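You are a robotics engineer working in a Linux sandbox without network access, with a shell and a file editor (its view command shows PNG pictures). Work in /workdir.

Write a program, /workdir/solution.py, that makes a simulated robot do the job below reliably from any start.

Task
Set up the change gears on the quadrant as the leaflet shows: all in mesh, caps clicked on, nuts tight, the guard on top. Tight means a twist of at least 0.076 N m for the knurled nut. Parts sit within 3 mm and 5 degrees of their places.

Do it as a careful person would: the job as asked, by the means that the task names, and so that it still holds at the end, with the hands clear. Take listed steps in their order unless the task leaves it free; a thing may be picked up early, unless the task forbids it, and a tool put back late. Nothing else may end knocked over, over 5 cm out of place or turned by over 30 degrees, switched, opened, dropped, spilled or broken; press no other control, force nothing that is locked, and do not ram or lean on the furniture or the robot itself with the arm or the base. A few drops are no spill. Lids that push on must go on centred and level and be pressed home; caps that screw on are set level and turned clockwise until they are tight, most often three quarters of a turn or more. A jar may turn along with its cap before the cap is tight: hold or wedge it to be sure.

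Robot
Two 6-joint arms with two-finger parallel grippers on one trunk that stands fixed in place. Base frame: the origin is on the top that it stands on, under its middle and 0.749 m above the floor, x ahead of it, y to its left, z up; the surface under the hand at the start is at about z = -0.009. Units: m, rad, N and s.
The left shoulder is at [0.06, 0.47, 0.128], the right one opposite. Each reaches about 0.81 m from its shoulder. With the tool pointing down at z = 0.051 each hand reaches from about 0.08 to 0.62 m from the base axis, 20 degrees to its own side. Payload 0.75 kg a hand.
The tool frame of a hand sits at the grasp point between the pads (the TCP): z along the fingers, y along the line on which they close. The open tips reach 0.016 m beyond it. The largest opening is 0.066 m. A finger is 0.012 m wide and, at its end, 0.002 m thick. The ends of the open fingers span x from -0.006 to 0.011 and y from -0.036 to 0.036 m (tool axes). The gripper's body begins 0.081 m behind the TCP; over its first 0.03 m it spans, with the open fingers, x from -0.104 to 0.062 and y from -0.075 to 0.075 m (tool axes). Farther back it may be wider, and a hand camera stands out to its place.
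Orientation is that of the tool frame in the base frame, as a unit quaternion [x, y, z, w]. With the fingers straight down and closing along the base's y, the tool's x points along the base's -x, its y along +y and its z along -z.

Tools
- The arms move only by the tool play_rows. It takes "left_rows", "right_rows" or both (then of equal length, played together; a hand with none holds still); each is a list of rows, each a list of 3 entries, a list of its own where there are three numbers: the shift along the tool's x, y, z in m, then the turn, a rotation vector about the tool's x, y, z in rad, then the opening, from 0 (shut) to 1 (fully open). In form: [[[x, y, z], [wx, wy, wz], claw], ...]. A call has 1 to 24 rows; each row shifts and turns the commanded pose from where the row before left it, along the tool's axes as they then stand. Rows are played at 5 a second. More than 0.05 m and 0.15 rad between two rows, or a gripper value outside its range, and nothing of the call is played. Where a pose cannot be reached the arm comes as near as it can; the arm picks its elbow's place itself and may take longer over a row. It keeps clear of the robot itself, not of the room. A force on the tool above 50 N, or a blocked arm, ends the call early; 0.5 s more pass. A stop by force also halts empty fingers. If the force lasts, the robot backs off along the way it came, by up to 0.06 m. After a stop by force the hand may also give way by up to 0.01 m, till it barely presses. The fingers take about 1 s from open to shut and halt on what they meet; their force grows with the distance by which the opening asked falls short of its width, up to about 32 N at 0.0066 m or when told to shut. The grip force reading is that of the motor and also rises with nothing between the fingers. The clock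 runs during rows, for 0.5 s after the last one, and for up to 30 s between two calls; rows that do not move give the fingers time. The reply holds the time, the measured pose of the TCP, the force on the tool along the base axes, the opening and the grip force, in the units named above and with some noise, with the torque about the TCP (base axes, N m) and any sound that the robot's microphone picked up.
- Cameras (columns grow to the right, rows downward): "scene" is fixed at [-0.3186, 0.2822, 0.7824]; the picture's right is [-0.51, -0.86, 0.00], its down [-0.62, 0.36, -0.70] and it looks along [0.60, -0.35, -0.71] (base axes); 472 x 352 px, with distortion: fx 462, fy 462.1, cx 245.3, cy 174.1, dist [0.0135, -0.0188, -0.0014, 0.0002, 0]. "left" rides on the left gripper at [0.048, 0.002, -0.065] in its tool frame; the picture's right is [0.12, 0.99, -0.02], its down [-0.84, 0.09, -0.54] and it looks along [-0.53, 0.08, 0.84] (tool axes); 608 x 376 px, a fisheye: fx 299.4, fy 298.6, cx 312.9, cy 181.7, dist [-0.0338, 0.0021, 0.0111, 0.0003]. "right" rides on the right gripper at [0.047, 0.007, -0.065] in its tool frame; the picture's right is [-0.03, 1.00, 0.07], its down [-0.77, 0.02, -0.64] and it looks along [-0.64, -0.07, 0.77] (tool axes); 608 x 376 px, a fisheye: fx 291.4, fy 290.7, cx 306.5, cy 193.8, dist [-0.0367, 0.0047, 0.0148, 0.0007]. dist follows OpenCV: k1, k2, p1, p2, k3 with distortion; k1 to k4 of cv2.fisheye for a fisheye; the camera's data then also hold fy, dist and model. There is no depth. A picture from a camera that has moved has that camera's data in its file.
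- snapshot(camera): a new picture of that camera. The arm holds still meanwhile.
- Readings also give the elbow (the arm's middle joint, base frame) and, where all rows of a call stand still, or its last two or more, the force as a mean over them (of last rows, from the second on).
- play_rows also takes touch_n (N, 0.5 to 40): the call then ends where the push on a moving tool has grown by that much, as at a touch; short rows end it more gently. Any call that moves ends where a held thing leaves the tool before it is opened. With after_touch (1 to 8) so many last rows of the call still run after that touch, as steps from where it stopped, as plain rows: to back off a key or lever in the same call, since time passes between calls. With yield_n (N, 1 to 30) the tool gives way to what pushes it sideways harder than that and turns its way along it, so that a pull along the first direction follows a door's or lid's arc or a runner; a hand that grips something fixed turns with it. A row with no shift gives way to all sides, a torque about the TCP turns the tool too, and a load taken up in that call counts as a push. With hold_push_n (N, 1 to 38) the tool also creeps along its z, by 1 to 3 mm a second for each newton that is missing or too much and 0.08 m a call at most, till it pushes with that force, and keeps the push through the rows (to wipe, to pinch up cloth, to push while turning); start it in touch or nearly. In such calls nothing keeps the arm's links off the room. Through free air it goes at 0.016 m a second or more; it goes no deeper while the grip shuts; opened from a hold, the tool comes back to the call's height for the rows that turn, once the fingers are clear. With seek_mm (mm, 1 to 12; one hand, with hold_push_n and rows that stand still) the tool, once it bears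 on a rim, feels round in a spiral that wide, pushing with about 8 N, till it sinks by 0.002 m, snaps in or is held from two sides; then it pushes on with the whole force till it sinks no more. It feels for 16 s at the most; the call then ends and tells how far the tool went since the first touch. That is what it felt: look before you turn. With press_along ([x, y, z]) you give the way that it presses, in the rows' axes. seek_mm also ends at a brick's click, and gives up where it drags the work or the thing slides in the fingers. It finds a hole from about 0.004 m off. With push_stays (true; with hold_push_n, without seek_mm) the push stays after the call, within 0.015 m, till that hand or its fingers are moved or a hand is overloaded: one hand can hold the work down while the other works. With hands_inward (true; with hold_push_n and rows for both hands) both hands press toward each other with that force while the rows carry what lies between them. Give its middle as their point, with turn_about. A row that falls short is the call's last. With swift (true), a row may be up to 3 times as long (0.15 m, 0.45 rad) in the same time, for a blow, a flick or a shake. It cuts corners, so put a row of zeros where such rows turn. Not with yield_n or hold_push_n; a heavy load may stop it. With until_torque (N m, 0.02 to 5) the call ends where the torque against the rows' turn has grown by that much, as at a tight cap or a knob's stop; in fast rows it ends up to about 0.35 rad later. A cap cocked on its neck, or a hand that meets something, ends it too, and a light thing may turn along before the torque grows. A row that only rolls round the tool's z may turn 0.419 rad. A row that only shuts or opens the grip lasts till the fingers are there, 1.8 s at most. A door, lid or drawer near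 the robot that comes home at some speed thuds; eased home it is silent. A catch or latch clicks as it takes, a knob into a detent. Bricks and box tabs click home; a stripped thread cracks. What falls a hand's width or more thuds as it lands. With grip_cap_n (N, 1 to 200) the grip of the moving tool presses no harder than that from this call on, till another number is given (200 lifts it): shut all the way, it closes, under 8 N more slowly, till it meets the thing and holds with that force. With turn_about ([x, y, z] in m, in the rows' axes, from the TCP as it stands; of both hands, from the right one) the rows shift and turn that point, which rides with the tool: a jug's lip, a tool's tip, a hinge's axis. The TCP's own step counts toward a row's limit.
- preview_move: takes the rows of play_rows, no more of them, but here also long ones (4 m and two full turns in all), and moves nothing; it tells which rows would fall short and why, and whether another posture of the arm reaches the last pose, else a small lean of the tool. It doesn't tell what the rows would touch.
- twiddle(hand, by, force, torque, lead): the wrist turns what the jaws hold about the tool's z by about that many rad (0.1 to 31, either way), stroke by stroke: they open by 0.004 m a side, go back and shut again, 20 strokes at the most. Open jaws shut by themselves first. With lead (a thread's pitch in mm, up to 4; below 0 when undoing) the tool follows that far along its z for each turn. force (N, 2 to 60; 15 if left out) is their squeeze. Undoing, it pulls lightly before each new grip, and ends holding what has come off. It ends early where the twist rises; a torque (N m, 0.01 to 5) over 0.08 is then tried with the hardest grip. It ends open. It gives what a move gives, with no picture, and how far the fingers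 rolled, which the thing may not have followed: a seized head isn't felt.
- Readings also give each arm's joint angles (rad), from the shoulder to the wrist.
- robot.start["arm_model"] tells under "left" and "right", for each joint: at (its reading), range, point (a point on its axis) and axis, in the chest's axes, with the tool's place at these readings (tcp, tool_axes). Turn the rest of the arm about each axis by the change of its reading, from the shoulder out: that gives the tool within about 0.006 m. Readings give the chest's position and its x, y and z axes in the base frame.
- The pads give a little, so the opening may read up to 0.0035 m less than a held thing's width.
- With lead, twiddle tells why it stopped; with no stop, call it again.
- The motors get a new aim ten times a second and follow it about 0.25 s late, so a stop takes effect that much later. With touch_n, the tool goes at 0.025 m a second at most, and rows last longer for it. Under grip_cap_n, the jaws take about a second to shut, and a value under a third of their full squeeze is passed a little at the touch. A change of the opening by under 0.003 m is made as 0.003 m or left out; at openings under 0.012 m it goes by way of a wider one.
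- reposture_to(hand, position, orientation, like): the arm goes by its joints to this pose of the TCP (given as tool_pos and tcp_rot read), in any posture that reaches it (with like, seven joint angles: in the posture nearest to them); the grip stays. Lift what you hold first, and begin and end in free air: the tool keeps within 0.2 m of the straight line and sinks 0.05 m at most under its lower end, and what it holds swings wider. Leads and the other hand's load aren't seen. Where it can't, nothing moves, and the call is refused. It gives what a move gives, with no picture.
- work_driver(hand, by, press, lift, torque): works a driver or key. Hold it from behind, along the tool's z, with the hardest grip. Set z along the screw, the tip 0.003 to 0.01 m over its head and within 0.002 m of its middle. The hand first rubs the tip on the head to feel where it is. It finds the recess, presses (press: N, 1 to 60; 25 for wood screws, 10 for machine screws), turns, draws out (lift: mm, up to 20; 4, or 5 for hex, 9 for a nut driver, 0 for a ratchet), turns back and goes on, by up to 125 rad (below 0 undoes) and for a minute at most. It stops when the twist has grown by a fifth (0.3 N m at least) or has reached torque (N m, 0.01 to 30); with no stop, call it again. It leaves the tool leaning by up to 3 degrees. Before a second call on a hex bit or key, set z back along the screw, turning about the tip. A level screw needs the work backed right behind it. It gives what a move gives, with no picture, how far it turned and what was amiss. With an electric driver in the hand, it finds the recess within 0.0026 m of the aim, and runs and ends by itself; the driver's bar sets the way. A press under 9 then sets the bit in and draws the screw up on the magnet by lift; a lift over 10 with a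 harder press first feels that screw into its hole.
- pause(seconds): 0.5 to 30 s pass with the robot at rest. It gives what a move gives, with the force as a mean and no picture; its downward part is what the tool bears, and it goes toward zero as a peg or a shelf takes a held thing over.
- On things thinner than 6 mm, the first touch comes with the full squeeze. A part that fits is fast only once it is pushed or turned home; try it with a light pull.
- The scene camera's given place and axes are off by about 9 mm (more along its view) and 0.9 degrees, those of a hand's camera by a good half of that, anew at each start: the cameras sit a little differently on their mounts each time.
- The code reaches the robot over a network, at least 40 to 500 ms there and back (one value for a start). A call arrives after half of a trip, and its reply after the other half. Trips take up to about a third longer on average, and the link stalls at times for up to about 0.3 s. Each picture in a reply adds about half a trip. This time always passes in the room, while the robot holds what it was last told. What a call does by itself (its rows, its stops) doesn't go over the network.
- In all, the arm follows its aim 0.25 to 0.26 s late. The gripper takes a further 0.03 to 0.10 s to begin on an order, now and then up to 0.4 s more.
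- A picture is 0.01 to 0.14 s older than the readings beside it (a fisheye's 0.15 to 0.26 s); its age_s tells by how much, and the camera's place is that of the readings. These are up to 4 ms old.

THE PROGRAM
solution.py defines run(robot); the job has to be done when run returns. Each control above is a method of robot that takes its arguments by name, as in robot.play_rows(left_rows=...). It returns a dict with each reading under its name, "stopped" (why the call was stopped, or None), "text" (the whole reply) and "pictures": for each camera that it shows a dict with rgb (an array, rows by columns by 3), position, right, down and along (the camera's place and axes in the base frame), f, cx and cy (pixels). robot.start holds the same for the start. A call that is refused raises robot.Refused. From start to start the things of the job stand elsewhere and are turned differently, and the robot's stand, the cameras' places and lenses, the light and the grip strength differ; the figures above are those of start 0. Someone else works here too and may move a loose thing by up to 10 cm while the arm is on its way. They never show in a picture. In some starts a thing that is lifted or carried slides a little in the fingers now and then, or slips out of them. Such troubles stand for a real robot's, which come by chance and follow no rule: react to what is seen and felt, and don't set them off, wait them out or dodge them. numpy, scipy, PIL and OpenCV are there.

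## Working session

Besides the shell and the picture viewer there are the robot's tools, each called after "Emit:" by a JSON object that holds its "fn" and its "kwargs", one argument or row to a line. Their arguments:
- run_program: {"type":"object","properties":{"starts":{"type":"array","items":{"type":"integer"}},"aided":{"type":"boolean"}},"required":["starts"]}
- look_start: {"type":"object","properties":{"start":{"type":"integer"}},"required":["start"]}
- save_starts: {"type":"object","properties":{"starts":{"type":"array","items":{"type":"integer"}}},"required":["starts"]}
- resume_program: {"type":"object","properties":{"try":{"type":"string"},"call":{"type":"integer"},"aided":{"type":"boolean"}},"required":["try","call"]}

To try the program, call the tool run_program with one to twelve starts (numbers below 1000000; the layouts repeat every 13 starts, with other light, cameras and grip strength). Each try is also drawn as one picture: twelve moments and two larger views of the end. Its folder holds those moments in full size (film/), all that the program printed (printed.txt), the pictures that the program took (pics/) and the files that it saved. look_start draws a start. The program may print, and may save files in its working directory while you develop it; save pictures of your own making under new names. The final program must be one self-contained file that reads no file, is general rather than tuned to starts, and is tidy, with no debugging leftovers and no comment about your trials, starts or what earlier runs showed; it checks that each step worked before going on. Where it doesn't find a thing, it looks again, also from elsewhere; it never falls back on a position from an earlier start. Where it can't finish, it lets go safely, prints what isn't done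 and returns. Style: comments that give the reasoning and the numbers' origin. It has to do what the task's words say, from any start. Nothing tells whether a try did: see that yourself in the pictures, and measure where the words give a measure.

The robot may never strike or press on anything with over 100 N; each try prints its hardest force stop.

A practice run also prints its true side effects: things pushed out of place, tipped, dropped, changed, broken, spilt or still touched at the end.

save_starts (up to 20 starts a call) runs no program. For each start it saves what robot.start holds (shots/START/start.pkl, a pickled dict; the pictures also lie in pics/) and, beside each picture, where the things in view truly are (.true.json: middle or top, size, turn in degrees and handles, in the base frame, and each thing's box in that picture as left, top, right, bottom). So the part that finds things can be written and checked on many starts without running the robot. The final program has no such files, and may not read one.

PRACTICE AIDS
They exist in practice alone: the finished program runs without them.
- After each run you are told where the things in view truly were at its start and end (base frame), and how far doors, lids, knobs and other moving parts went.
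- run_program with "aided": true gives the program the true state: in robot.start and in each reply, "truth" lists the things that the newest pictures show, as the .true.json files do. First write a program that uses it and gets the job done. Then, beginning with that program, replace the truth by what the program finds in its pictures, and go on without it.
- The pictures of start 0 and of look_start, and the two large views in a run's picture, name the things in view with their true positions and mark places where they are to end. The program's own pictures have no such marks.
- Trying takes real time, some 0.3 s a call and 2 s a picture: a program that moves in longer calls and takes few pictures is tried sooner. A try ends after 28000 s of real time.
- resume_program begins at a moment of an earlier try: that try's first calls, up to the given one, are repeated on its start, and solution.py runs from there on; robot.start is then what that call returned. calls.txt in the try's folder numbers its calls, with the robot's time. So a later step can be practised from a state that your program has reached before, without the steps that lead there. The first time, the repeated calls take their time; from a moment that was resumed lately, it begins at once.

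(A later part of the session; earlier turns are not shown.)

```bash
cd /workdir && cat src/80_workshop.py src/85_plans.py dev/harness.py d.py
```

```text
# ------------------------------------------------------------------------------------------------
# What stands where, and how the hands get about among it
# ------------------------------------------------------------------------------------------------

# Where the right hand looks from (x and y in cm) and which way (degrees); the left mirrors it.
# Together they see nearly all of the bench within reach from two sides or more.
SURVEY = [(44, -40, 30), (44, -48, 60), (36, -60, 90), (36, -48, 90), (36, -36, 90), (36, -32, 120),
          (28, -12, 150), (8, -16, 180), (0, -20, 210), (12, -28, 90), (16, -12, 90), (40, -12, 60),
          (30, -4, 90), (38, -8, 30), (40, -18, 10), (27, -6, -10), (16, -16, 30), (4, -16, -30),
          (22, -33, -50), (36, -50, -120), (32, -56, -120), (36, -52, -60)]
SURVEY_HEIGHTS = 0.185, 0.15
# The robot's own post and its foot, the arms' feet and the plates under these, as columns.
OWN_COLUMNS = ([(0, 0, 0.035, 1), (0, 0, 0.058, 0.09)] + [(0.06, y, 0.085, 0.2) for y in (-0.47, 0.47)]
               + [(x, sense * y, 0.014, 0.015) for x in np.linspace(-0.1, 0.148, 17)
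                  for y in np.linspace(0.372, 0.572, 14) for sense in (1, -1)])


def upright_hand(x, y, z, yaw):
    return shift(x, y, z) @ turn(z=yaw) @ DOWN


def rest_pose(side):
    return upright_hand(0.35, -0.53 * SIDE[side], 0.18, -0.2 * SIDE[side])


def hub_pose(side):
    """A pose in the open, where the hand can roll right round."""
    return upright_hand(0.27, -0.24 * SIDE[side], 0.15, 0.0)


def hand_balls(arm, gap):
    """Balls that fill the hand, as rows of their middle in the tool frame and their radius. The
    fingers are given by points on their faces, which taper as in FINGER_OUTLINE."""
    finger = [(x, out, 16 - up, 0) for up in (0, 3, 6, 10, 14, 18, 23, 28, 34, 40, 47, 54, 62)
              for x in np.linspace(-1.2 - 0.36 * up, 10 + 0.2 * up, 5) for out in (0, 2 + 0.44 * up)]
    balls = [(x, sense * (gap / 2 / MM + out), z, radius)
             for x, out, z, radius in finger for sense in (1, -1)]
    balls += [(x, y, -101, 20) for x in (-88, -55, -20, 12, 45) for y in (-58, -20, 20, 58)]
    return np.vstack([np.array(balls) * MM, [*arm.calibration.mount[:3, 3], 24 * MM]])


def gaps_between(pose, balls, columns):
    """The sideways and the upward gap from each nearby column (x, y, radius, top) to each ball."""
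    middles = apply(pose, balls[:, :3])
    columns = columns[norm(columns[:, :2] - pose[:2, 3], axis=1) - columns[:, 2] < 0.2]
    return (norm(middles[:, None, :2] - columns[:, :2], axis=2) - columns[:, 2] - balls[:, 3:],
            middles[:, 2:] - columns[:, 3] - balls[:, 3:])


def columns_of(thing):
    """Upright columns that enclose a thing, as rows of x, y, radius and top."""
    rings = [(*ring.middle, ring.levels[1], ring.outer) for ring in thing.shape.solids
             if isinstance(ring, Ring)]
    if thing.shape is QUADRANT:
        rings += [np.array([x, y, PLATE_TOP + 5 * (abs(x) > 30 and abs(y) > 110), 14]) * MM
                  for x in np.linspace(-38, 38, 5) for y in np.linspace(-114, 114, 17)]
    elif thing.shape is GUARD:
        rings += [np.array([x, y, 3, 13]) * MM for x in (-24, 0, 24) for y in np.linspace(-109, 109, 15)]
    elif thing.shape.teeth:
        rings = [(0, 0, thing.shape.height, thing.shape.radius)]
    rings = np.array(rings)
    tops = thing.point(rings[:, :3])
    return np.c_[tops[:, :2], rings[:, 3] * thing.size, tops[:, 2]]


class Workshop:
    """The two arms and what is known of the bench."""

    def __init__(self, robot):
        self.arms = [Arm(robot, side) for side in SIDE]
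        self.busy = None                    # the arm that is away from its rest
        self.loose, self.fitted = [], []
        self.shots = self.grain = self.quadrant = self.fixtures = None

    @property
    def size(self):
        return self.quadrant.size

    def tour(self, shoot):
        """Takes the survey's pictures, well above everything on the bench."""
        for arm in self.arms:
            arm.set_fingers(FULL_GAP)
            arm.fly(rest_pose(arm.side))
        shots = []
        for arm in self.arms:
            for (x, y, yaw), z in zip(SURVEY, itertools.cycle(SURVEY_HEIGHTS)):
                pose = upright_hand(x / 100, y / 100 * SIDE[arm.side], z, yaw * DEG * SIDE[arm.side])
                if arm.has_room([pose]):
                    arm.fly(pose)
                    shots.append(shoot(arm))
            arm.fly(rest_pose(arm.side))
        return shots

    def survey(self):
        self.shots = self.tour(Arm.shoot)
        self.grain = map_bench(self.shots, FULL_GAP)
        self.interpret()

    def interpret(self):
        self.quadrant = find_quadrant(self.shots)
        self.fixtures = np.vstack([OWN_COLUMNS, columns_of(self.quadrant),
                                   [(x + 0.02, y, 0.02, z + 0.01) for x, y, z in find_leaflet(self.shots)]])
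        self.loose = find_parts(self.shots, STOCK, self.size, self.is_free)

    def is_free(self, place):
        return np.all(norm(self.fixtures[:, :2] - place, axis=1) > self.fixtures[:, 2])

    def look(self, arm):
        """A new picture from a hand, which also corrects where the hand is held to be."""
        shot, held = arm.shoot(), [arm.load] if arm.load else []
        if arm.load:
            arm.load.pose = shot.hand.pose @ arm.grip
        shot.clear = shot.mask_without([shot.hand, self.quadrant, *held])
        shot.doubt = shot.locate(self.grain, self.quadrant, [*self.fitted, *held])
        shot.clear = shot.mask_without([shot.hand])
        arm.play = shot.play
        if arm.load:
            arm.load.pose = shot.hand.pose @ arm.grip
        return shot

    def columns(self, but=None):
        return np.vstack([self.fixtures] + [columns_of(part) for part in self.loose + self.fitted
                                            if part is not but])

    def route(self, arm, start, end):
        """The stations of a way up, across and down that clears everything by 15 mm."""
        balls = hand_balls(arm, max(arm.gap, arm.opening))
        if arm.load:
            load = columns_of(Thing(arm.load.shape, np.eye(4), self.size))
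            balls = np.vstack([balls, np.c_[apply(arm.grip, load[:, :3]), load[:, 2]]])
        level = [shift(z=max(start[2, 3], end[2, 3]) - pose[2, 3]) @ pose for pose in (start, end)]
        # Someone may have moved a part into the way; the tallest is 28 mm.
        columns = np.vstack([self.columns(arm.load), [*start[:2, 3], 2.0, 22 * MM]])
        rise = 0.0
        for q in arm.way(*map(arm.joints, level), np.linspace(0, 1, 50)):
            aside, up = gaps_between(arm.calibration.hand(q, arm.play), balls, columns)
            # Tall things are passed by closely if need be; low ones are given a wide berth.
            rise = max(rise, 15 * MM - up[aside < np.where(up < -0.1, 0, 12 * MM)].min(initial=1))
        first, second = (shift(z=rise) @ pose for pose in level)
        return ([first] * int(first[2, 3] > start[2, 3] + 3 * MM) + [second]
                + [end] * int(second[2, 3] > end[2, 3] + 0.1 * MM))

    def travel(self, arm, pose):
        """Brings a hand to a pose in free air, once the other is out of the way."""
        if self.busy is not arm:
            self.park()
        self.busy = arm
        stations = self.route(arm, arm.pose, pose)
        if max(station[2, 3] for station in stations) > 0.22:
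            hub = arm.joints(hub_pose(arm.side))[:5]
            before, after = (arm.calibration.hand(np.r_[hub, q[5]], arm.play)
                             for q in (arm.q, arm.joints(pose)))
            stations = [shift(z=min(0, 0.22 - station[2, 3])) @ station for station in
                        self.route(arm, arm.pose, before) + [after] + self.route(arm, after, pose)]
        for station in stations:
            arm.fly(station)

    def park(self):
        if self.busy:
            self.travel(self.busy, rest_pose(self.busy.side))
        self.busy = None


# ------------------------------------------------------------------------------------------------
# Choosing a hand and a grip
# ------------------------------------------------------------------------------------------------

FINGER_ROOM = 4 * MM                        # between a part and each open finger
LEANS = np.array([0, 12, -12, 24, -24]) * DEG
HEADROOM = 0.12                             # the hand must be able to rise to this height
RELAY_COST = 4                              # costs count in units of a hand that leans 12 degrees

# hand is the hand's pose in the part's frame, and seat the pose in which the part is to be left.
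Plan = collections.namedtuple("Plan", "cost arm hand seat")


def opening_for(part):
    return min(FULL_GAP, part.shape.width * part.size + 2 * FINGER_ROOM)


def hands_round(part, lean):
    """Poses of a hand that holds a part, all round it. On a wheel each pad faces a gap, so that
    it bears on two teeth; a nut is held on the wrist's axis, about which it will be turned."""
    kind = part.shape
    count = kind.teeth or 36
    # A leaning fingertip's corner dips by half the tip's width.
    hand = (shift(z=kind.waist * part.size + 4 * MM * abs(lean)) @ DOWN @ turn(y=lean)
            @ shift(x=0 if kind is NUT else -PAD_X, z=kind.bite - TIP_Z))
    return [turn(z=(k + 0.5) * 2 * np.pi / count - np.pi / 2) @ hand for k in range(count)]


def stance_cost(arm, pose, balls, columns):
    """How awkward a pose is for a hand, by its room and by how stretched or rolled the arm is."""
    if not (arm.reaches(pose) and arm.reaches(raised(pose, max(0, HEADROOM - pose[2, 3])))):
        return np.inf
    q = arm.joints(pose)
    room = np.maximum(*gaps_between(pose, balls, columns)).min(initial=1) / MM
    return (0.2 * max(0, 8 - room) + 2 * max(0, 2.5 - room) + 8 * max(0, 1.1 - q[2])
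            + 0.2 * q[5] ** 2)


def plans_for(arms, columns, part, seat, ways, leans=LEANS):
    """All ways to take a part to a seat in one go, the best first. The part may end there turned
    by any multiple of a whole turn divided by ways; with 0, by any angle."""
    plans = []
    for arm, lean in itertools.product(arms, leans):
        hands, balls = hands_round(part, lean), hand_balls(arm, opening_for(part))
        take, put = (np.array([stance_cost(arm, pose @ hand, balls, columns) for hand in hands])
                     for pose in (part.pose, seat))
        count = len(hands)
        for i, hand in enumerate(hands):
            j = min(range(i, i + count, count // (ways or count)), key=lambda j: put[j % count])
            cost = take[i] + put[j % count] + (lean / LEANS[1]) ** 2
            if part.shape is SLEEVE:
                # The key must lie between the pads, and it is best seen on the camera's side.
                cost += np.inf if abs(hand[0, 1]) > 0.6 else (hand[0, 0] < 0) + abs(hand[0, 1])
            if part.shape is GUARD:
                # Pads that close along the sheet keep its ends level, and the camera sees both.
                cost += abs(hand[0, 1])
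            if cost < np.inf:
                plans.append(Plan(cost, arm, hand, seat @ turn(z=(j - i) * 2 * np.pi / count)))
    return sorted(plans, key=lambda plan: plan.cost)


# ======================= development harness (not part of the final program) =======================
import pickle, time, os, sys, glob, traceback
np.set_printoptions(suppress=True,linewidth=200,precision=2)
class Proxy:
    def __init__(s,robot,n0=0): s.r=robot; s.n=n0; s.start=robot.start; s.Refused=robot.Refused; s.log=[]; s.t=robot.start['time_s']; s.truth=robot.start.get('truth')
    def __getattr__(s,name):
        f=getattr(s.r,name)
        def call(**kw):
            s.n+=1
            r=f(**kw); s.t=r.get('time_s',s.t); s.truth=r.get('truth')
            extra=[l for l in r['text'].split('\n') if not l.startswith(('left_','right_','chest','time','left joints','right joints','stops so far','every row','picture'))]
            if extra and name!='snapshot': say(' !',name,' / '.join(extra)[:90 if name=='preview_move' else 400])
            s.log.append((s.n,name,kw,{k:v for k,v in r.items() if k not in('pictures','text')}))
            return r
        return call
def say(*a):
    with open('trace.txt','a') as f: print(PX.n,*[round(x,2) if isinstance(x,(float,np.floating)) else x for x in a],file=f)
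def _names(): return {id(v):k for k,v in globals().items() if isinstance(v,Shape) or (isinstance(v,type) and v.__module__==Shape.__module__)}
def dump(obj,f,light=False):
    N=_names()
    class P(pickle.Pickler):
        def persistent_id(s,o): return 'PX' if o is PX else N.get(id(o))
        def reducer_override(s,o):
            if isinstance(o,Picture): return object.__new__,(type(o),),{k:v for k,v in o.__dict__.items() if k not in (('edges','rgb','clear') if light else ('edges',))}
            return NotImplemented
    with open(f,'wb') as h: P(h).dump(obj)
def load(f):
    class U(pickle.Unpickler):
        def persistent_load(s,k): return globals().get(k)
    return U(open(f,'rb')).load()
def checkpoint(w,tag=''): dump(w,'ck%d.pkl'%PX.n); say('CHECKPOINT',tag,'t=%.0f'%PX.t)
REC=[]
def record(shot,tag,*things):
    shot=copy.copy(shot); [shot.__dict__.pop(k,0) for k in ('edges','rgb','clear')]
    REC.append((PX.n,shot.n,tag,shot,[Thing(t.shape,t.pose.copy(),t.size) for t in things]))
_shoot=Arm.shoot
def _sh(self):
    x=_shoot(self); x.n=PX.n; x.truth=PX.truth; return x
Arm.shoot=_sh
def run(robot):
    global PX
    PX=Proxy(robot,RESUME[1] if RESUME else 0); t=time.time()
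    try:
        w=load(glob.glob('/workdir/runs/%s*/ck%d.pkl'%RESUME)[0]) if RESUME else None
        main(PX,w)
    except Exception:
        say(traceback.format_exc()[-700:]); print(traceback.format_exc()[-200:])
        if globals().get("W"): checkpoint(W,"crash")
    finally:
        pickle.dump(PX.log,open('log.pkl','wb')); dump(REC,'rec.pkl',True); print('calls',PX.n,'real %.0f cpu %.0f mem %d'%(time.time()-t,time.process_time(),__import__('resource').getrusage(0).ru_maxrss/1000))
# development helper: loads the program's sections and the recorded pictures
import sys,time,glob; sys.path.insert(0,'/workdir')
from u import *
for _f in sorted(glob.glob('/workdir/src/[0-9]*.py')): exec(compile(open(_f).read(),_f,'exec'))
np.set_printoptions(suppress=True,linewidth=200,precision=2)
def shots7(s,n=7):
    L=logs(n,s); cal={k:Calibration(k,L[0]['r']) for k in SIDE}; S=[]
    for e in L:
        if e['kind']=='snap' and e['cam']!='scene':
            k=e['hand']; x=Shot(e['r']['pictures'][k],cal[k],read_joints(k,e['last']),e['last'][k+'_finger_gap'],np.zeros(12)); x.tag=e['tag']; x.e={a:b for a,b in e.items() if a!='r'}; S.append(x)
    return cal,S,L
def g8(im,k=127): return np.uint8(np.clip(128+im*k,0,255))
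def M(s):
    c,S,G=pickle.load(open(f"/workdir/dev/m{s}.pkl","rb")); return c,[x for x in S if x.clear is not None],G
def ortho(x,c,z,w,h,res,yaw=0):
    v,u=np.mgrid[:h,:w]; P=apply(shift(c[0],c[1],z)@turn(z=yaw),np.stack([-(v-(h-1)/2)*res,-(u-(w-1)/2)*res,0*u],-1))
    px=x.project(P); return sample(x.rgb,px,cv2.INTER_CUBIC),sample(x.clear,px,cv2.INTER_NEAREST)
def lookat(x,p,half,n=220,things=(),others=()):
    # upright pinhole crop aimed at p
    d=p-x.eye; D=norm(d); d/=D; r=np.cross(d,[0,0,1.]); r/=norm(r); dn=np.cross(d,r)
    v,u=(np.mgrid[:n,:n]-(n-1)/2)*2*half/n
    im=sample(x.rgb,x.project(p+u[...,None]*r+v[...,None]*dn),cv2.INTER_CUBIC)
    for t in things:
        for P in t.outline(x,[x.hand,*others])[0]:
            e=P-x.eye; e=e*D/(e@d); cv2.circle(im,tuple(int(round((a*n/2/half+(n-1)/2)*16)) for a in (e@r,e@dn)),6,(0,255,255),-1,cv2.LINE_AA,4)
    return im
KN={'red change wheel':RED,'keyed sleeve':SLEEVE,'spacing collar':COLLAR,'knurled nut':NUT,'black change wheel':BLACK,'gold change wheel':GOLD,'green change wheel':GREEN,'silver change wheel':SILVER,'blue change wheel':BLUE,'retaining cap':CAP,'gear guard':GUARD}
def rzmap(items,R,Z,step=0.1):
    # mean edge contrast over circles (r,z) about given axes; and flank contrast
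    rs=np.arange(0,R,step); zs=np.arange(*Z,step); A=np.zeros((2,len(zs),len(rs))); N=np.zeros((2,len(zs),len(rs)))+1e-3
    for T,x in items:
        f=np.float32(x.rgb); gx=cv2.Scharr(f,-1,1,0)/32; gy=cv2.Scharr(f,-1,0,1)/32
        def ev(P,t):
            px=x.project(T.point(P*MM)); d=x.project(T.point(P*MM+t*1e-5))-px; d/=norm(d,axis=-1,keepdims=True)+1e-12
            g=norm(sample(gx,px,cv2.INTER_CUBIC)*d[...,1:]-sample(gy,px,cv2.INTER_CUBIC)*d[...,:1],axis=2)/1.7; m=sample(x.clear,px,0); return g/(g+20)*m,m
        r,z=np.meshgrid(rs,zs)
        for a in np.arange(0,6.28,0.26):
            g,m=ev(np.dstack([r*np.cos(a),r*np.sin(a),z]),np.array([-np.sin(a),np.cos(a),0])); A[0]+=g; N[0]+=m
        e=T.local(x.eye)/MM
        if norm(e[:2])>0.6*(e[2]-Z[1]):
          for sg in (1,-1):
            a=bearing(e)+sg*np.arccos(r/norm(e[:2])); g,m=ev(np.dstack([r*np.cos(a),r*np.sin(a),z]),np.array([0,0,1.])); A[1]+=g; N[1]+=m
    A/=N; out=[]
    for a in A:
        im=cv2.applyColorMap(np.uint8(255*(a-a.min())/(a.max()-a.min()+1e-9))[::-1],cv2.COLORMAP_TURBO)[...,::-1]; out.append(im)
    a=A[0]; pk=(a==cv2.dilate(a,np.ones((9,9))))&(a>a.min()+0.45*(a.max()-a.min()))
    return np.hstack(out),sorted([(round(2*rs[j],1),round(zs[i],1),round(a[i,j],2)) for i,j in zip(*np.nonzero(pk))],key=lambda t:-t[2])[:5]
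exec(open('/workdir/dev/harness.py').read()); PX=None
def series(n,side,aim):
    A=forward(side,aim); R=[]
    for k,name,kw,r in log(n):
        if name=='play_rows' and side+'_rows' in kw:
            for p,w,g in kw[side+'_rows']: A=A@shift(*p)@turn(*w)
            q=read_joints(side,r); J=jacobian(lambda x:forward(side,x),q)
            R.append((k,r['time_s'],inverse(side,A),q,-J.T@np.r_[r[side+'_wrist_force'],r[side+'_torque']]))
            if r['stopped']: A=forward(side,q)
    return [np.array(x) for x in zip(*R)]
def recs(n,start=''):
    d=glob.glob('/workdir/runs/%03d_start%s'%(n,start if start!='' else '*'))[0]; R=load(d+'/rec.pkl')
    k=[int(l.split()[0]) for l in open(d+'/calls.txt') if 'snapshot' in l]; F=sorted([f for f in glob.glob(d+'/pics/*.png') if '/000_' not in f],key=lambda f:int(f.split('/')[-1].split('_')[0]))
    own=[e[0] for e in pickle.load(open(d+'/log.pkl','rb')) if e[1]=='snapshot']; P=dict(zip(own[::-1],F[::-1]))
    for r in R:
        if r[1] in P and not hasattr(r[3],'rgb'): r[3].rgb=np.ascontiguousarray(cv2.imread(P[r[1]])[...,::-1]); r[3].clear=np.ones((376,608),np.uint8)
    return R
def show(R,half=.03,n=250,cols=7,name='a',dots=True):
    save(name,grid([label(lookat(x,T[0].point([0,0,getattr(T[0].shape,'height',0)/3]),half or T[0].shape.radius+.012,n,T if dots else (),T),'%d %s'%(k,tag)) for _,k,tag,x,T in R],min(cols,len(R))))
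def track(n,s,side,a,b,ck=None):
    # aims and joints of one arm between two calls, from the checkpoint before a
    d='/workdir/runs/%03d_start%d/'%(n,s)
    if ck: w=load(ck); c=int(ck.split('ck')[-1][:-4])
    else: c=max(k for k in (int(f.split('ck')[-1][:-4]) for f in glob.glob(d+'ck*.pkl')) if k<a); w=load(d+'ck%d.pkl'%c)
    arm=[x for x in w.arms if x.side==side][0]; A=forward(side,arm.aim); R=[]
    for k,name,kw,r in logs(n,s):
        if name=='play_rows' and side+'_rows' in kw and c<k<=b:
            for p,v,g in kw[side+'_rows']: A=A@shift(*p)@turn(*v)
            q=read_joints(side,r)
            if k>=a: R.append((k,inverse(side,A),q,np.array(r[side+'_wrist_force']),len(kw[side+'_rows'])))
            if r['stopped']: A=forward(side,q)
    return w,arm,R
def tru(x,t,r=.02):
    c=[u for u in (x.truth or []) if KN.get(u['name']) is t.shape and norm(np.array(u['centre'][:2])-t.pose[:2,3])<r]
    return (c[0]['centre'],[v for k,v in c[0].items() if 'turn' in k or 'yaw' in k][0]) if c else None
```

```bash
cd /workdir && cat src/90_handling.py
```

```text
# ------------------------------------------------------------------------------------------------
# Finding a part again, taking it, keeping track of it in the hand, and letting it go
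# ------------------------------------------------------------------------------------------------

VIEW_HEIGHT = 40 * MM   # over the pose of a grip: the part then shows whole beyond the fingertips
CLEAR_TURN = 0.18       # a key that faces the camera stands out by 0.25 or more, a glint by 0.1


class Handler(Workshop):
    """Handles loose parts."""

    def __init__(self, robot):
        super().__init__(robot)
        self.lost_at = {}       # for each kind, where one was last seen before it went missing
        self.taken_from = None

    def others(self):
        return [self.quadrant, *self.loose, *self.fitted]

    def first_with_room(self, plans, part):
        """The first plan by which the hand gets to the part without meeting the robot's body."""
        for plan in itertools.islice(plans, 60):
            if plan.arm is not self.busy:
                self.park()
            pose = part.pose @ plan.hand
            if plan.arm.has_room([hub_pose(plan.arm.side), raised(pose, 2 * VIEW_HEIGHT), pose]):
                return plan
        raise Trouble(f"no hand can get at the {part.shape.name}")

    def hover(self, part, side=None):
        """Brings a hand over a part, with its camera to that side (a bearing) if one is given."""
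        columns, plans = self.columns(part), []
        for arm, lean in itertools.product(self.arms, LEANS):
            balls = hand_balls(arm, FULL_GAP)
            for hand in hands_round(part, lean):
                pose = raised(part.pose @ hand, VIEW_HEIGHT)
                cost = stance_cost(arm, pose, balls, columns) + (lean / LEANS[1]) ** 2
                cost += 0 if side is None else 4 * wrap(yaw_of(pose) - side) ** 2
                plans.append(Plan(cost + 0.7 * (arm is not self.busy), arm, inv(part.pose) @ pose, None))
        plans = sorted((plan for plan in plans if plan.cost < np.inf), key=lambda plan: plan.cost)
        plan = self.first_with_room(plans, part)
        plan.arm.opening = FULL_GAP
        self.travel(plan.arm, part.pose @ plan.hand)
        return plan.arm

    def forget(self, part):
        self.lost_at[part.shape] = part.pose[:2, 3]
        if part in self.loose:
            self.loose.remove(part)

    def examine(self, arm, part):
        """Looks closely at a loose part and corrects its pose."""
        shot, kind = self.look(arm), part.shape
        seek(part, [shot], shifts(2 * MM), tooth_turns(kind), self.others())
        clarity = fit(part, [shot], freedom(yaw=yaw_freedom(kind)), others=self.others())
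        record(shot,'ex',part); say('examine',part.shape.name,clarity,shot.doubt*1000) #DEV
        if clarity < 0.33:
            self.forget(part)
            raise Trouble(f"the {kind.name} is not where it was")
        return shot

    def refit(self, part, shot):
        """Corrects the teeth and the place of a part, which has some play on its stud."""
        seek(part, [shot], shifts(0), tooth_turns(part.shape), self.others())
        fit(part, [shot], freedom(0.3 * MM, yaw=yaw_freedom(part.shape)), (2, 1.5), self.others())

    def find_key(self, part, doubt=np.inf):
        """Looks at a part from more and more sides till it is clear how it is turned."""
        first, shots = yaw_of(part.pose), []
        for side in first + np.array([0, 120, 240, 60, 180, 300]) * DEG:
            shots.append(self.look(self.hover(part, side)))
            self.refit(part, shots[-1])
            margin = find_turn(part, shots, self.others(), doubt)
            record(shots[-1],'key',part); say('key',margin,wrap(yaw_of(part.pose)-first)/DEG) #DEV
            if margin > CLEAR_TURN:
                break

    def look_round(self, place):
        """Pictures of the surroundings of a place, from up to four sides."""
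        shots, sides = [], []
        for arm in sorted(self.arms, key=lambda arm: norm(shoulder(arm.side)[:2] - place)):
            balls = hand_balls(arm, FULL_GAP)
            for back, yaw in itertools.product((0.08, 0.14, 0.02), np.arange(0, 360, 15) * DEG):
                pose = upright_hand(*place, 0.14, yaw) @ shift(x=back)
                if (all(abs(wrap(yaw - side)) > 80 * DEG for side in sides)
                        and stance_cost(arm, pose, balls, self.fixtures) < 3):
                    self.travel(arm, hub_pose(arm.side)) if arm is not self.busy else None
                    if arm.has_room([hub_pose(arm.side), pose]):
                        arm.opening = FULL_GAP
                        self.travel(arm, pose)
                        shots.append(self.look(arm))
                        sides.append(yaw)
        return shots

    def take_stock(self, shots, area=MAP_AREA):
        """Brings the list of loose parts up to date with new pictures of an area."""
        stock = collections.Counter(STOCK) - collections.Counter(part.shape for part in self.fitted)
        found = find_parts(shots, stock, self.size, self.is_free, area)
        say('stock',[(p.shape.name,p.pose[:2,3],round(p.clarity,2)) for p in found]) #DEV
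        for part in list(self.loose):
            near = facing(part, shots, 3)
            if any(overlap(part, other) for other in found):
                self.loose.remove(part)
            elif near and fit(copy.copy(part), near, freedom(MM), (1.5,), self.others()) < 0.25:
                self.forget(part)
        self.loose += found

    def parts_of(self, kind):
        """The loose parts of a kind. If none is known, one is looked for: first round the place
        where it went missing, then all over the bench."""
        def known():
            return [part for part in self.loose if part.shape is kind]

        if not known() and kind in self.lost_at:
            place = self.lost_at[kind]
            self.take_stock(self.look_round(place), np.clip(place + [[-0.16], [0.16]], *MAP_AREA))
        if not known():
            self.park()
            self.take_stock(self.tour(self.look))
        if not known():
            raise Trouble(f"no {kind.name} is to be seen")
        return known()

    def free_spots(self, part):
        """Places in the open to set a part down: before each arm, and where both reach best."""
        columns = self.columns(part)
        grid = np.mgrid[0.1:0.42:0.01, -0.35:0.35:0.01].reshape(2, -1).T
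        # Tall things need the room of the whole hand, low ones that of the fingers.
        needed = columns[:, 2] + np.where(columns[:, 3] > 0.1, 0.09, part.shape.radius + 0.022)
        grid = grid[(norm(grid[:, None] - columns[:, :2], axis=2) > needed).all(1)]
        costs = [np.max([norm(grid - shoulder(side)[:2], axis=1) for side in SIDE], 0)]
        costs += [norm(grid - [0.25, y], axis=1) for y in (0.1, -0.1, 0.25, -0.25)]
        return [shift(*grid[cost.argmin()]) for cost in costs]

    def plans(self, part, seat, ways):
        """Plans to take a part to its seat, or else to a place where it can be gripped anew."""
        columns, leans = self.columns(part), LEANS[:1 if part.shape is NUT else None]
        direct = plans_for(self.arms, columns, part, seat, ways, leans)
        yield from (plan for plan in direct if plan.cost <= RELAY_COST + 1)
        rest = [plan for plan in direct if plan.cost > RELAY_COST + 1]
        for spot in [] if part.shape is GUARD else self.free_spots(part):
            onward = plans_for(self.arms, columns, Thing(part.shape, spot, part.size), seat, 0, leans)
            if onward and norm(spot[:2, 3] - part.pose[:2, 3]) > 0.02:
                rest += [plan._replace(cost=plan.cost + RELAY_COST + onward[0].cost)
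                         for plan in plans_for(self.arms, columns, part, spot, 0)]
        yield from sorted(rest, key=lambda plan: plan.cost)

    def approach(self, part, seat, ways):
        """Brings a hand over a part, and plans again if it turns out to lie otherwise."""
        for tries in range(3):
            plan = self.first_with_room(self.plans(part, seat, ways), part)
            say('PLAN',part.shape.name,plan.arm.side,plan.cost,'lean',180-tilt_of(plan.hand)/DEG,part.pose[:2,3],plan.seat[:3,3]) #DEV
            plan.arm.opening, planned = FULL_GAP, yaw_of(part.pose)
            self.travel(plan.arm, raised(part.pose @ plan.hand, VIEW_HEIGHT))
            shot, seen = self.examine(plan.arm, part), copy.copy(part)
            margin = find_turn(seen, [shot], self.others())
            say('turn',margin,wrap(yaw_of(seen.pose)-planned)/DEG) #DEV
            if margin > CLEAR_TURN:
                part.pose = seen.pose
            elif not tries:
                self.find_key(part)
                continue
            if abs(wrap(yaw_of(part.pose) - planned)) < 10 * DEG:
                return plan
        raise Trouble(f"it stays unclear how the {part.shape.name} is turned")

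    def take(self, part, plan):
        arm, kind = plan.arm, part.shape
        clear = kind.height - kind.waist + kind.bite + 4 * MM
        arm.opening = opening_for(part)
        arm.fly(raised(part.pose @ plan.hand, clear + 8 * MM), GENTLE)
        self.examine(arm, part)
        arm.settle(raised(part.pose @ plan.hand, clear), 2 * MM, 3 * MM)
        for height in (4 * MM, 0.0):
            arm.lower(raised(part.pose @ plan.hand, height))
            m=arm.learn(raised(part.pose @ plan.hand, height))
            say('  low',m*1000) #DEV
        self.examine(arm, part)
        grip = inv(arm.pose) @ part.pose
        arm.set_fingers(0.0)
        say('shut',kind.width*part.size*1000,arm.gap*1000) #DEV
        if not holds(arm, part):
            self.forget(part)
            raise Trouble(f"the fingers shut to {arm.gap / MM:.0f} mm, which is no {kind.name}")
        # The pads have centred the part between them.
        arm.load, arm.grip, self.taken_from = part, shift(y=-grip[1, 3]) @ grip, part.pose
        self.loose.remove(part)
        arm.fly(raised(arm.pose, VIEW_HEIGHT), GENTLE)
        self.check_grip(arm)

    def check_grip(self, arm):
        """Looks how the part sits in the hand. It may have slid between the pads, or pivoted."""
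        part, kind = arm.load, arm.load.shape
        if not holds(arm, part):
            raise Trouble(f"the {kind.name} has slipped")
        shot = self.look(arm)
        pads, before = arm.pose @ shift(PAD_X, 0, TIP_Z - kind.bite), part.pose
        spread = freedom(1 * MM, 0.5 * MM, 0.02, yaw_freedom(kind))
        fits = [(fit(part, [shot], spread, others=self.fitted), part.pose)]
        for pivot in np.arange(-15, 16, 5) * DEG:
            part.pose = pads @ turn(y=pivot) @ inv(pads) @ before
            seek(part, [shot], shifts(7 * MM, pads[:3, [0, 2]].T), tooth_turns(kind), self.fitted)
            # A slide has to explain the picture clearly better than none.
            fits.append((0.88 * fit(part, [shot], spread, (2, 1.5), self.fitted), part.pose))
        clarity, part.pose = max(fits, key=lambda pair: pair[0])
        record(shot,'held',part); say('held',fits[0][0],clarity,step_between(arm.grip,inv(arm.pose)@part.pose)*1000) #DEV
        if clarity < 0.33:
            raise Trouble(f"it is unclear how the {kind.name} sits in the hand")
        arm.grip = inv(arm.pose) @ part.pose

    def let_go(self, arm):
        """Takes the push off the part, frees it and lifts the hand off it."""
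        arm.move(arm.pose, SLOW)
        arm.set_fingers(opening_for(arm.load))
        arm.load = None
        arm.fly(raised(arm.pose, VIEW_HEIGHT), GENTLE)

    def put_down(self, arm, pose):
        part = arm.load
        self.travel(arm, raised(pose, 12 * MM) @ inv(arm.grip))
        with contextlib.suppress(Trouble):
            self.check_grip(arm)
        arm.move(raised(pose, -3 * MM) @ inv(arm.grip), SLOW)
        rested = arm.pose @ arm.grip
        self.let_go(arm)
        part.pose = shift(*rested[:2, 3], pose[2, 3]) @ turn(z=yaw_of(rested))
        self.loose.append(part)

    def fetch(self, kind, seat, ways):
        """Takes a part in a grip that suits its seat. Gives the plan for that."""
        part = min(self.parts_of(kind), key=lambda part: norm(part.pose[:2, 3] - seat[:2, 3]))
        for _ in range(4):
            plan = self.approach(part, seat, ways)
            self.take(part, plan)
            if np.allclose(plan.seat[:3, 3], seat[:3, 3]):
                return plan
            self.put_down(plan.arm, plan.seat)
        raise Trouble(f"no grip suits the {kind.name}")

    def recover(self):
        """After a step that failed: lifts the hand clear, and puts back what it still holds."""
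        arm = self.busy
        if not arm:
            return
        if arm.load and not holds(arm, arm.load):
            arm.load.pose = arm.pose @ arm.grip
            self.forget(arm.load)
            arm.load = None
        if not arm.load:
            arm.set_fingers(max(arm.opening, min(FULL_GAP, arm.gap + 2 * FINGER_ROOM * (arm.opening == 0))))
        arm.fly(raised(arm.pose, max(0.0, 0.09 - arm.pose[2, 3])), GENTLE)
        if arm.load:
            self.put_down(arm, self.taken_from)


def holds(arm, part):
    """Whether the fingers' gap is that part's width; the pads give by about a millimetre."""
    return abs(arm.gap + 1.1 * MM - part.shape.width * part.size) < 3 * MM
```

```bash
cd /workdir && cat src/95_job.py; cat sm tl tr rep.py u.py
```

```text
# ------------------------------------------------------------------------------------------------
# The job
# ------------------------------------------------------------------------------------------------

# The leaflet's steps: a part, its stud (counted from the spindle's), the height of its underside
# over the plate in mm, and the wheel that it meshes with.
Step = collections.namedtuple("Step", "kind stud level mate", defaults=[None])
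LOWER, UPPER = FLANGE_HEIGHT, FLANGE_HEIGHT + WHEEL_HEIGHT
STEPS = [*(Step(SLEEVE, stud, 0) for stud in range(4)),
         Step(BLACK, 0, LOWER), Step(RED, 1, LOWER, BLACK),
         Step(GOLD, 2, LOWER), Step(GREEN, 3, LOWER, GOLD),
         Step(SILVER, 1, UPPER), Step(BLUE, 2, UPPER, SILVER),
         Step(COLLAR, 0, UPPER), Step(COLLAR, 3, UPPER),
         Step(CAP, 1, SLEEVE_HEIGHT), Step(CAP, 2, SLEEVE_HEIGHT),
         Step(NUT, 0, SLEEVE_HEIGHT), Step(NUT, 3, SLEEVE_HEIGHT),
         Step(GUARD, None, POST_TOP - PLATE_TOP)]

SEATED = 2 * MM         # heights are seen to about a millimetre; a part that hangs is 8 mm high
HOVER = 3 * MM
# Over its seat stand a cap that hasn't clicked, and a nut on the thread's start (six turns of 1 mm).
PROUD = {CAP: 3 * MM, NUT: 6.5 * MM}
STROKE = 5.2            # rad of the wrist's roll
TIGHT = 0.13            # N m: the 0.076 asked for, with room for the reading's noise


def describe(step):
    return step.kind.name + (" on the posts" if step.stud is None else f" on stud {step.stud + 1}")


def mesh_turn(kind, pose, mate):
    """The least turn of a wheel at this pose that brings its teeth into the gaps of its mate."""
    toward = bearing(mate.pose[:2, 3] - pose[:2, 3])
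    return wrap(kind.teeth * (toward - yaw_of(pose))
                + mate.shape.teeth * (toward + np.pi - yaw_of(mate.pose)) - np.pi) / kind.teeth


class Fitter(Handler):
    """Builds the gear train."""

    def seat(self, step):
        stud = (0, 0) if step.stud is None else STUDS[step.stud]
        return self.quadrant.pose @ shift(*np.r_[stud, PLATE_TOP + step.level] * MM * self.size)

    def key_and_mesh(self, step):
        """Looks at the sleeve's key and the mate's teeth. Gives the seat turned to suit each."""
        wheels = {part.shape: part for part in self.fitted}
        # The black key can't be told from the black wheel, but that wheel shows where it is.
        guide = wheels[BLACK] if step.stud == 0 and BLACK in wheels else self.fitted[step.stud]
        self.find_key(guide, doubt=0.4)
        keyed = shift(*self.seat(step)[:3, 3]) @ turn(z=yaw_of(guide.pose))
        if not step.mate:
            return keyed, keyed
        self.refit(wheels[step.mate], self.look(self.busy))
        return keyed, keyed @ turn(z=mesh_turn(step.kind, keyed, wheels[step.mate]))

    def bring_over(self, arm, seat, entry):
        """Holds the part just over the height at which it meets what it goes onto."""
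        self.travel(arm, raised(seat, entry + 16 * MM) @ inv(arm.grip))
        arm.settle(raised(seat, entry + 9 * MM) @ inv(arm.grip), tries=1)
        self.check_grip(arm)
        arm.settle(raised(seat, entry + HOVER) @ inv(arm.grip))

    def work_down(self, arm, stages, swing):
        """Lowers the part through stages, each a turn of its seat and a height over that. From a
        push of some 10 N on it would pivot in the fingers, and no longer slide on a rim; so it
        goes in small steps, and is stirred as soon as it bears on something."""
        def above():
            say(' down',height*1000,step_between(seat,arm.pose@arm.grip)*1000,arm.push-unloaded) #DEV
            return (arm.pose @ arm.grip)[2, 3] - seat[2, 3]

        unloaded, height, stirs = arm.push, np.inf, [1.0, 1.0, 0.7, 0.7, 0.4, 0.4]
        for seat, end in stages:
            while height > end - 3 * MM:
                height = min(height, above()) - 1.4 * MM
                arm.lower(raised(seat, height) @ inv(arm.grip))
                if arm.push - unloaded < 3.5 and above() < height + 4 * MM:
                    continue
                if above() < end + SEATED:
                    break
                if not stirs:
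                    raise Trouble(f"the {arm.load.shape.name} won't go down")
                height, strength = above() - 0.5 * MM, stirs.pop()
                say('STIR',strength) #DEV
                arm.stir(raised(seat, height) @ inv(arm.grip), seat, (1.5 + 4 * strength) * MM,
                         swing * strength)

    def put_on(self, step):
        """Fetches a part and slides it home. Gives the pose in which it is left."""
        def over_seat(level):
            return (level - step.level) * MM * self.size

        kind, proud = step.kind, PROUD.get(step.kind, 0)
        if kind.teeth or kind is COLLAR:
            keyed, meshed = self.key_and_mesh(step)
            arm = self.fetch(kind, keyed, 1).arm
            entry, swing = over_seat(SLEEVE_HEIGHT), 16 * DEG
            # A lower wheel meets the key first and turns its sleeve into mesh; an upper one meets
            # its mate's teeth first and turns the mate till the key fits.
            stages = [(keyed, 0)]
            if step.mate and step.level == LOWER:
                stages = [(keyed, over_seat(KEY_TOP - 1)), (meshed, 0)]
            elif step.mate:
                stages.insert(0, (meshed, over_seat(KEY_TOP + 3)))
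        else:
            _, arm, _, seat = self.fetch(kind, self.seat(step), 2 * (kind is GUARD))
            if kind is NUT:
                seat = self.wound_back(arm, seat, seat @ inv(arm.grip)) @ arm.grip
            top = PIN_TOP if kind is GUARD else STUD_TOPS[step.stud]
            entry, swing, stages = over_seat(top - PLATE_TOP), 2 * DEG, [(seat, proud)]
        seat = stages[-1][0]
        for tries_left in (2, 1, 0):
            self.bring_over(arm, stages[0][0], entry)
            try:
                self.work_down(arm, stages, swing)
                self.check_grip(arm)
                if norm(arm.load.pose[:3, 3] - raised(seat, proud)[:3, 3]) < 3.5 * MM:
                    break
                raise Trouble(f"the {kind.name} is seen off its seat")
            except Trouble as trouble:
                say('RETRY',trouble) #DEV
                if not tries_left or not holds(arm, arm.load):
                    raise
                arm.move(raised(seat, entry + 10 * MM) @ inv(arm.grip), SLOW)
                self.check_grip(arm)
        left = seat @ turn(z=yaw_of(arm.load.pose) - yaw_of(seat))
        if kind is NUT:
            self.turn_nut(arm, seat, raised(seat, proud) @ inv(arm.grip), STROKE, 23)
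        self.let_go(arm)
        return left

    def see_on_stud(self, arm, part):
        """Looks at a part that is held to be at its seat. Gives how far above that it is."""
        kind, seat, shot = part.shape, part.pose, self.look(arm)
        steps = shifts(16 * MM, np.eye(3)[2:]) + [0, 0, 14 * MM]
        spread = freedom(0.3 * MM, 3 * MM, 0.02 * (kind is GUARD), yaw_freedom(kind))
        fits = []
        for share, some in ((1.0, shifts(0)), (0.9, steps)):
            part.pose = seat
            seek(part, [shot], some, tooth_turns(kind), self.others())
            fits.append((share * fit(part, [shot], spread, others=self.others()), part.pose))
        clarity, seen = max(fits, key=lambda pair: pair[0])
        part.pose = seen; record(shot,'stud',part); say('stud',fits[0][0],clarity,step_between(seat,seen)*1000) #DEV
        part.pose = seat @ turn(z=yaw_of(seen) - yaw_of(seat))
        return clarity, seen[2, 3] - seat[2, 3]

    def mount(self, step):
        """Gets a part onto its stud, with new tries where that fails."""
        for _ in range(6):
            try:
                part, least = Thing(step.kind, self.put_on(step), self.size), 0.4
            except Trouble as trouble:
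                print(f"{describe(step)}: {trouble}")
                say('TROUBLE',trouble); checkpoint(self,'trouble') #DEV
                self.recover()
                # A part that slipped out over its stud may have fallen into place.
                part, least = Thing(step.kind, self.seat(step), self.size), 0.45
                if norm(self.lost_at.get(step.kind, np.inf) - part.pose[:2, 3]) > 0.02:
                    continue
                self.hover(part)
            clarity, height = self.see_on_stud(self.busy, part)
            if clarity < least:
                self.forget(part)
            elif height < PROUD.get(step.kind, 0) + 3.5 * MM:
                return part
            else:
                part.pose = raised(part.pose, height)
                self.loose.append(part)
        raise Trouble("six tries failed")

    def has_clicked(self):
        return any(sound in arm.heard for arm in self.arms for sound in ("snap", "click"))

    def click_home(self, cap):
        """Presses on the cap with the shut fingertips: a grip would slide at the force it needs."""
        for _ in range(3):
            if self.has_clicked():
                return
            arm = self.hover(cap)
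            arm.set_fingers(0.0)
            self.look(arm)
            touch = arm.pose
            touch[:3, 3] += cap.point([0, 0, CAP.height]) - apply(touch, [PAD_X, 0, TIP_Z])
            arm.settle(raised(touch, PROUD[CAP] + 4 * MM), 1 * MM, 2 * MM)
            with contextlib.suppress(Trouble):
                # The arm gives about 1.6 N for each millimetre; a cap takes up to 32 N.
                for depth in np.arange(2, 30, 3) * MM:
                    arm.lower(raised(touch, -depth))
                    say('press',depth*1000,step_between(touch,arm.pose)[:3]*1000,arm.reply[arm.side + "_wrist_force"]) #DEV
                    if self.has_clicked() or arm.push > 42:
                        break
            arm.move(raised(touch, 8 * MM), SLOW)
            arm.opening = FULL_GAP
            arm.fly(raised(touch, VIEW_HEIGHT), GENTLE)
            self.see_on_stud(arm, cap) #DEV
        if not self.has_clicked():
            raise Trouble("no click was heard")

    def turn_nut(self, arm, seat, hand, angle, rows):
        """Turns the gripped nut clockwise under a light push. True if it ran up tight."""
        poses = [swung(raised(hand, -2.5 * MM), seat, -a) for a in np.linspace(0, angle, rows)]
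        try:
            arm.follow(poses + poses[-1:], swift=True, until_torque=TIGHT)
        except Trouble:
            if "torque" not in str(arm.reply["stopped"]):
                raise
            return True
        finally: say('stroke',arm.q[5],apply(inv(arm.pose),seat[:3,3])*1000,arm.gap*1000) #DEV
        return False

    def wound_back(self, arm, seat, hand):
        """The pose swung about the seat so that the wrist has a whole stroke before it."""
        return swung(hand, seat, SIDE[arm.side] * arm.joints(hand)[5] + STROKE / 2)

    def tighten(self, nut):
        """Runs a nut down stroke by stroke. Where it stops, a short slow turn proves the twist,
        with the nut in the middle of the pads: pads that slip long walk off it and loosen it."""
        arm, seat, stopped = self.busy, nut.pose, False
        hand = self.wound_back(arm, seat, seat @ hands_round(nut, 0.0)[0])
        for _ in range(18):
            arm.roll_to(arm.joints(hand)[5])
            clarity, height = self.see_on_stud(arm, nut)
            if clarity < 0.3:
                raise Trouble("the nut is no longer on its stud")
            proving = stopped and height < SEATED
            grip = raised(hand, height) @ shift(x=-3 * MM * proving)
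            arm.settle(grip, 1 * MM, 2 * MM)
            arm.set_fingers(0.0)
            stopped = self.turn_nut(arm, seat, grip, *((0.3, 10) if proving else (STROKE, 23)))
            arm.set_fingers(opening_for(nut))
            if proving and stopped:
                arm.fly(raised(arm.pose, VIEW_HEIGHT), GENTLE)
                return
        raise Trouble("the nut doesn't come tight")

    def carry_out(self, step):
        for arm in self.arms:
            arm.heard = ""
        part = self.mount(step)
        if step.kind is CAP:
            self.click_home(part)
        if step.kind is NUT:
            self.tighten(part)
        self.fitted.append(part)
#!/usr/bin/env python3
import sys,glob,re
def nums(s): return [float(x) for x in re.findall(r'-?\d+\.?\d*(?:e-?\d+)?',s)]
only='-b' in sys.argv; A=[a for a in sys.argv[1:] if a!='-b']
for d in sorted(glob.glob('/workdir/runs/%03d_start%s'%(int(A[0]),A[1] if len(A)>1 else '*')),key=lambda d:int(d.split('start')[1])):
    print('==',d.split('/')[-1]); S=[]
    for l in open(d+'/trace.txt'):
        p=l.split()
        if len(p)<2 or not p[0].isdigit(): continue
        n,t,r=int(p[0]),p[1],' '.join(p[2:])
        if t=='STEP': S.append(dict(n=n,name=p[2][:4]+p[-1][:1],ev=[],F=0,end=n,bad=0,cl=1))
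        if not S: continue
        s=S[-1]; s['end']=n; e=s['ev']
        if t=='PLAN': v=nums(r); e.append('%s%.0f'%('L' if 'left' in r else 'R',v[0])+('/%d'%round(v[1]) if v[1]>1 else ''))
        if t=='key': e.append('k%.0f'%(nums(r)[0]*100))
        if t=='down': v=nums(r); s['F']=max(s['F'],v[-1]); last=v
        if t in('examine','held'): s['cl']=min(s['cl'],nums(r)[t=='held'])
        if t=='STIR': e.append('S@%.0f'%last[3]); s['bad']=1
        if t in('RETRY','TROUBLE'): e.append('%s%d(%s)'%(t[:2],n,r.replace('the ','')[-28:])); s['bad']=1
        if t=='stud': v=nums(r); e.append('z%.0f'%v[4]+('?%.0f'%(v[1]*100) if v[1]<.48 else ''))
        if t in('stock','NOTE'): e.append('%s%d'%(t,n) if t=='stock' else '<%d %s>'%(n,r)); s['bad']=1
        if t=='!' and 'force on the tool passed' in r: e.append('FORCE%d'%n); s['bad']=1
    for s in S:
        if s['bad'] or not only or s is S[-1]: print(s['n'],s['name'],'n%d F%.0f c%.0f'%(s['end']-s['n'],s['F'],s['cl']*100),*s['ev'])
#!/bin/bash
# usage: tl run start from to
/workdir/tr $1 $2 | awk -v a=$3 -v b=$4 '$1+0>=a && $1+0<=b' | grep -v preview | cut -c1-${5:-130}
#!/bin/bash
cat /workdir/runs/$(printf %03d $1)_start${2:-*}/trace.txt | sed 's/  */ /g; s/\[ /[/g; s/ \]/]/g'
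def rep(f,*pairs):
    import glob
    f=glob.glob('/workdir/src/'+f+'*')[0]; s=open(f).read()
    for a,b in zip(pairs[::2],pairs[1::2]):
        assert s.count(a)==1,(s.count(a),a)
        s=s.replace(a,b)
    open(f,'w').write(s)
def cut(f,a,b,new):
    import glob
    f=glob.glob('/workdir/src/'+f+'*')[0]; s=open(f).read()
    assert s.count(a)==1,(s.count(a),a)
    i=s.index(a); j=s.index(b,i+1) if b else len(s)
    open(f,'w').write(s[:i]+new+s[j:])
import pickle, json, numpy as np, cv2
def st(i): return pickle.load(open(f'/workdir/shots/{i}/start.pkl','rb'))
def save(name,rgb,s=1):
    if s!=1: rgb=cv2.resize(rgb,None,fx=s,fy=s,interpolation=cv2.INTER_CUBIC)
    cv2.imwrite('/workdir/v/'+name+'.png',np.ascontiguousarray(rgb[...,::-1]) if rgb.ndim==3 else rgb)
def grid(ims,n):
    h=max(i.shape[0] for i in ims); w=max(i.shape[1] for i in ims)
    r=(len(ims)+n-1)//n
    G=np.zeros((r*h,n*w,3),np.uint8)
    for k,i in enumerate(ims):
        if i.ndim==2: i=np.dstack([i]*3)
        G[k//n*h:k//n*h+i.shape[0],k%n*w:k%n*w+i.shape[1]]=i
    return G
def truth(i):
    out={}
    for c in ('scene','left','right'):
        for t in json.load(open(f'/workdir/shots/{i}/pics/000_{c}.true.json'))['things']:
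            out[(t['name'],tuple(t.get('centre',t.get('top'))))]=t
    return sorted(out.values(),key=lambda t:t['name'])
import glob
def log(n):
    return pickle.load(open(glob.glob(f'/workdir/runs/{n:03d}_*/log.pkl')[0],'rb'))
def logs(n,s):
    return pickle.load(open(f'/workdir/runs/{n:03d}_start{s}/log.pkl','rb'))
def label(im,t,col=(255,255,0),y=12,sc=0.42):
    im=np.ascontiguousarray(im); cv2.putText(im,str(t),(2,y),0,sc,(0,0,0),3); cv2.putText(im,str(t),(2,y),0,sc,col,1); return im
def plot(series,name='a',w=1300,h=200):
    ims=[]
    for title,ys in series:
        im=np.full((h,w,3),255,np.uint8); lo=min(np.min(y) for y in ys); hi=max(np.max(y) for y in ys)+1e-9
        for x in range(0,len(ys[0]),10): X=int(10+x*(w-20)/len(ys[0])); cv2.line(im,(X,0),(X,h),(225,225,225))
        for y,c in zip(ys,[(220,0,0),(0,0,220),(0,150,0),(0,0,0)]):
            P=np.c_[10+np.arange(len(y))*(w-20)/len(y),h-8-(np.array(y)-lo)/(hi-lo)*(h-16)].astype(np.int32)
            cv2.polylines(im,[P],False,c,1,cv2.LINE_AA); [cv2.circle(im,tuple(map(int,p)),2,c,-1) for p in P]
        cv2.putText(im,'%s %.1f..%.1f'%(title,lo,hi),(4,14),0,.45,(0,0,0)); im[-1]=0; ims.append(im)
    save(name,np.vstack(ims))
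```

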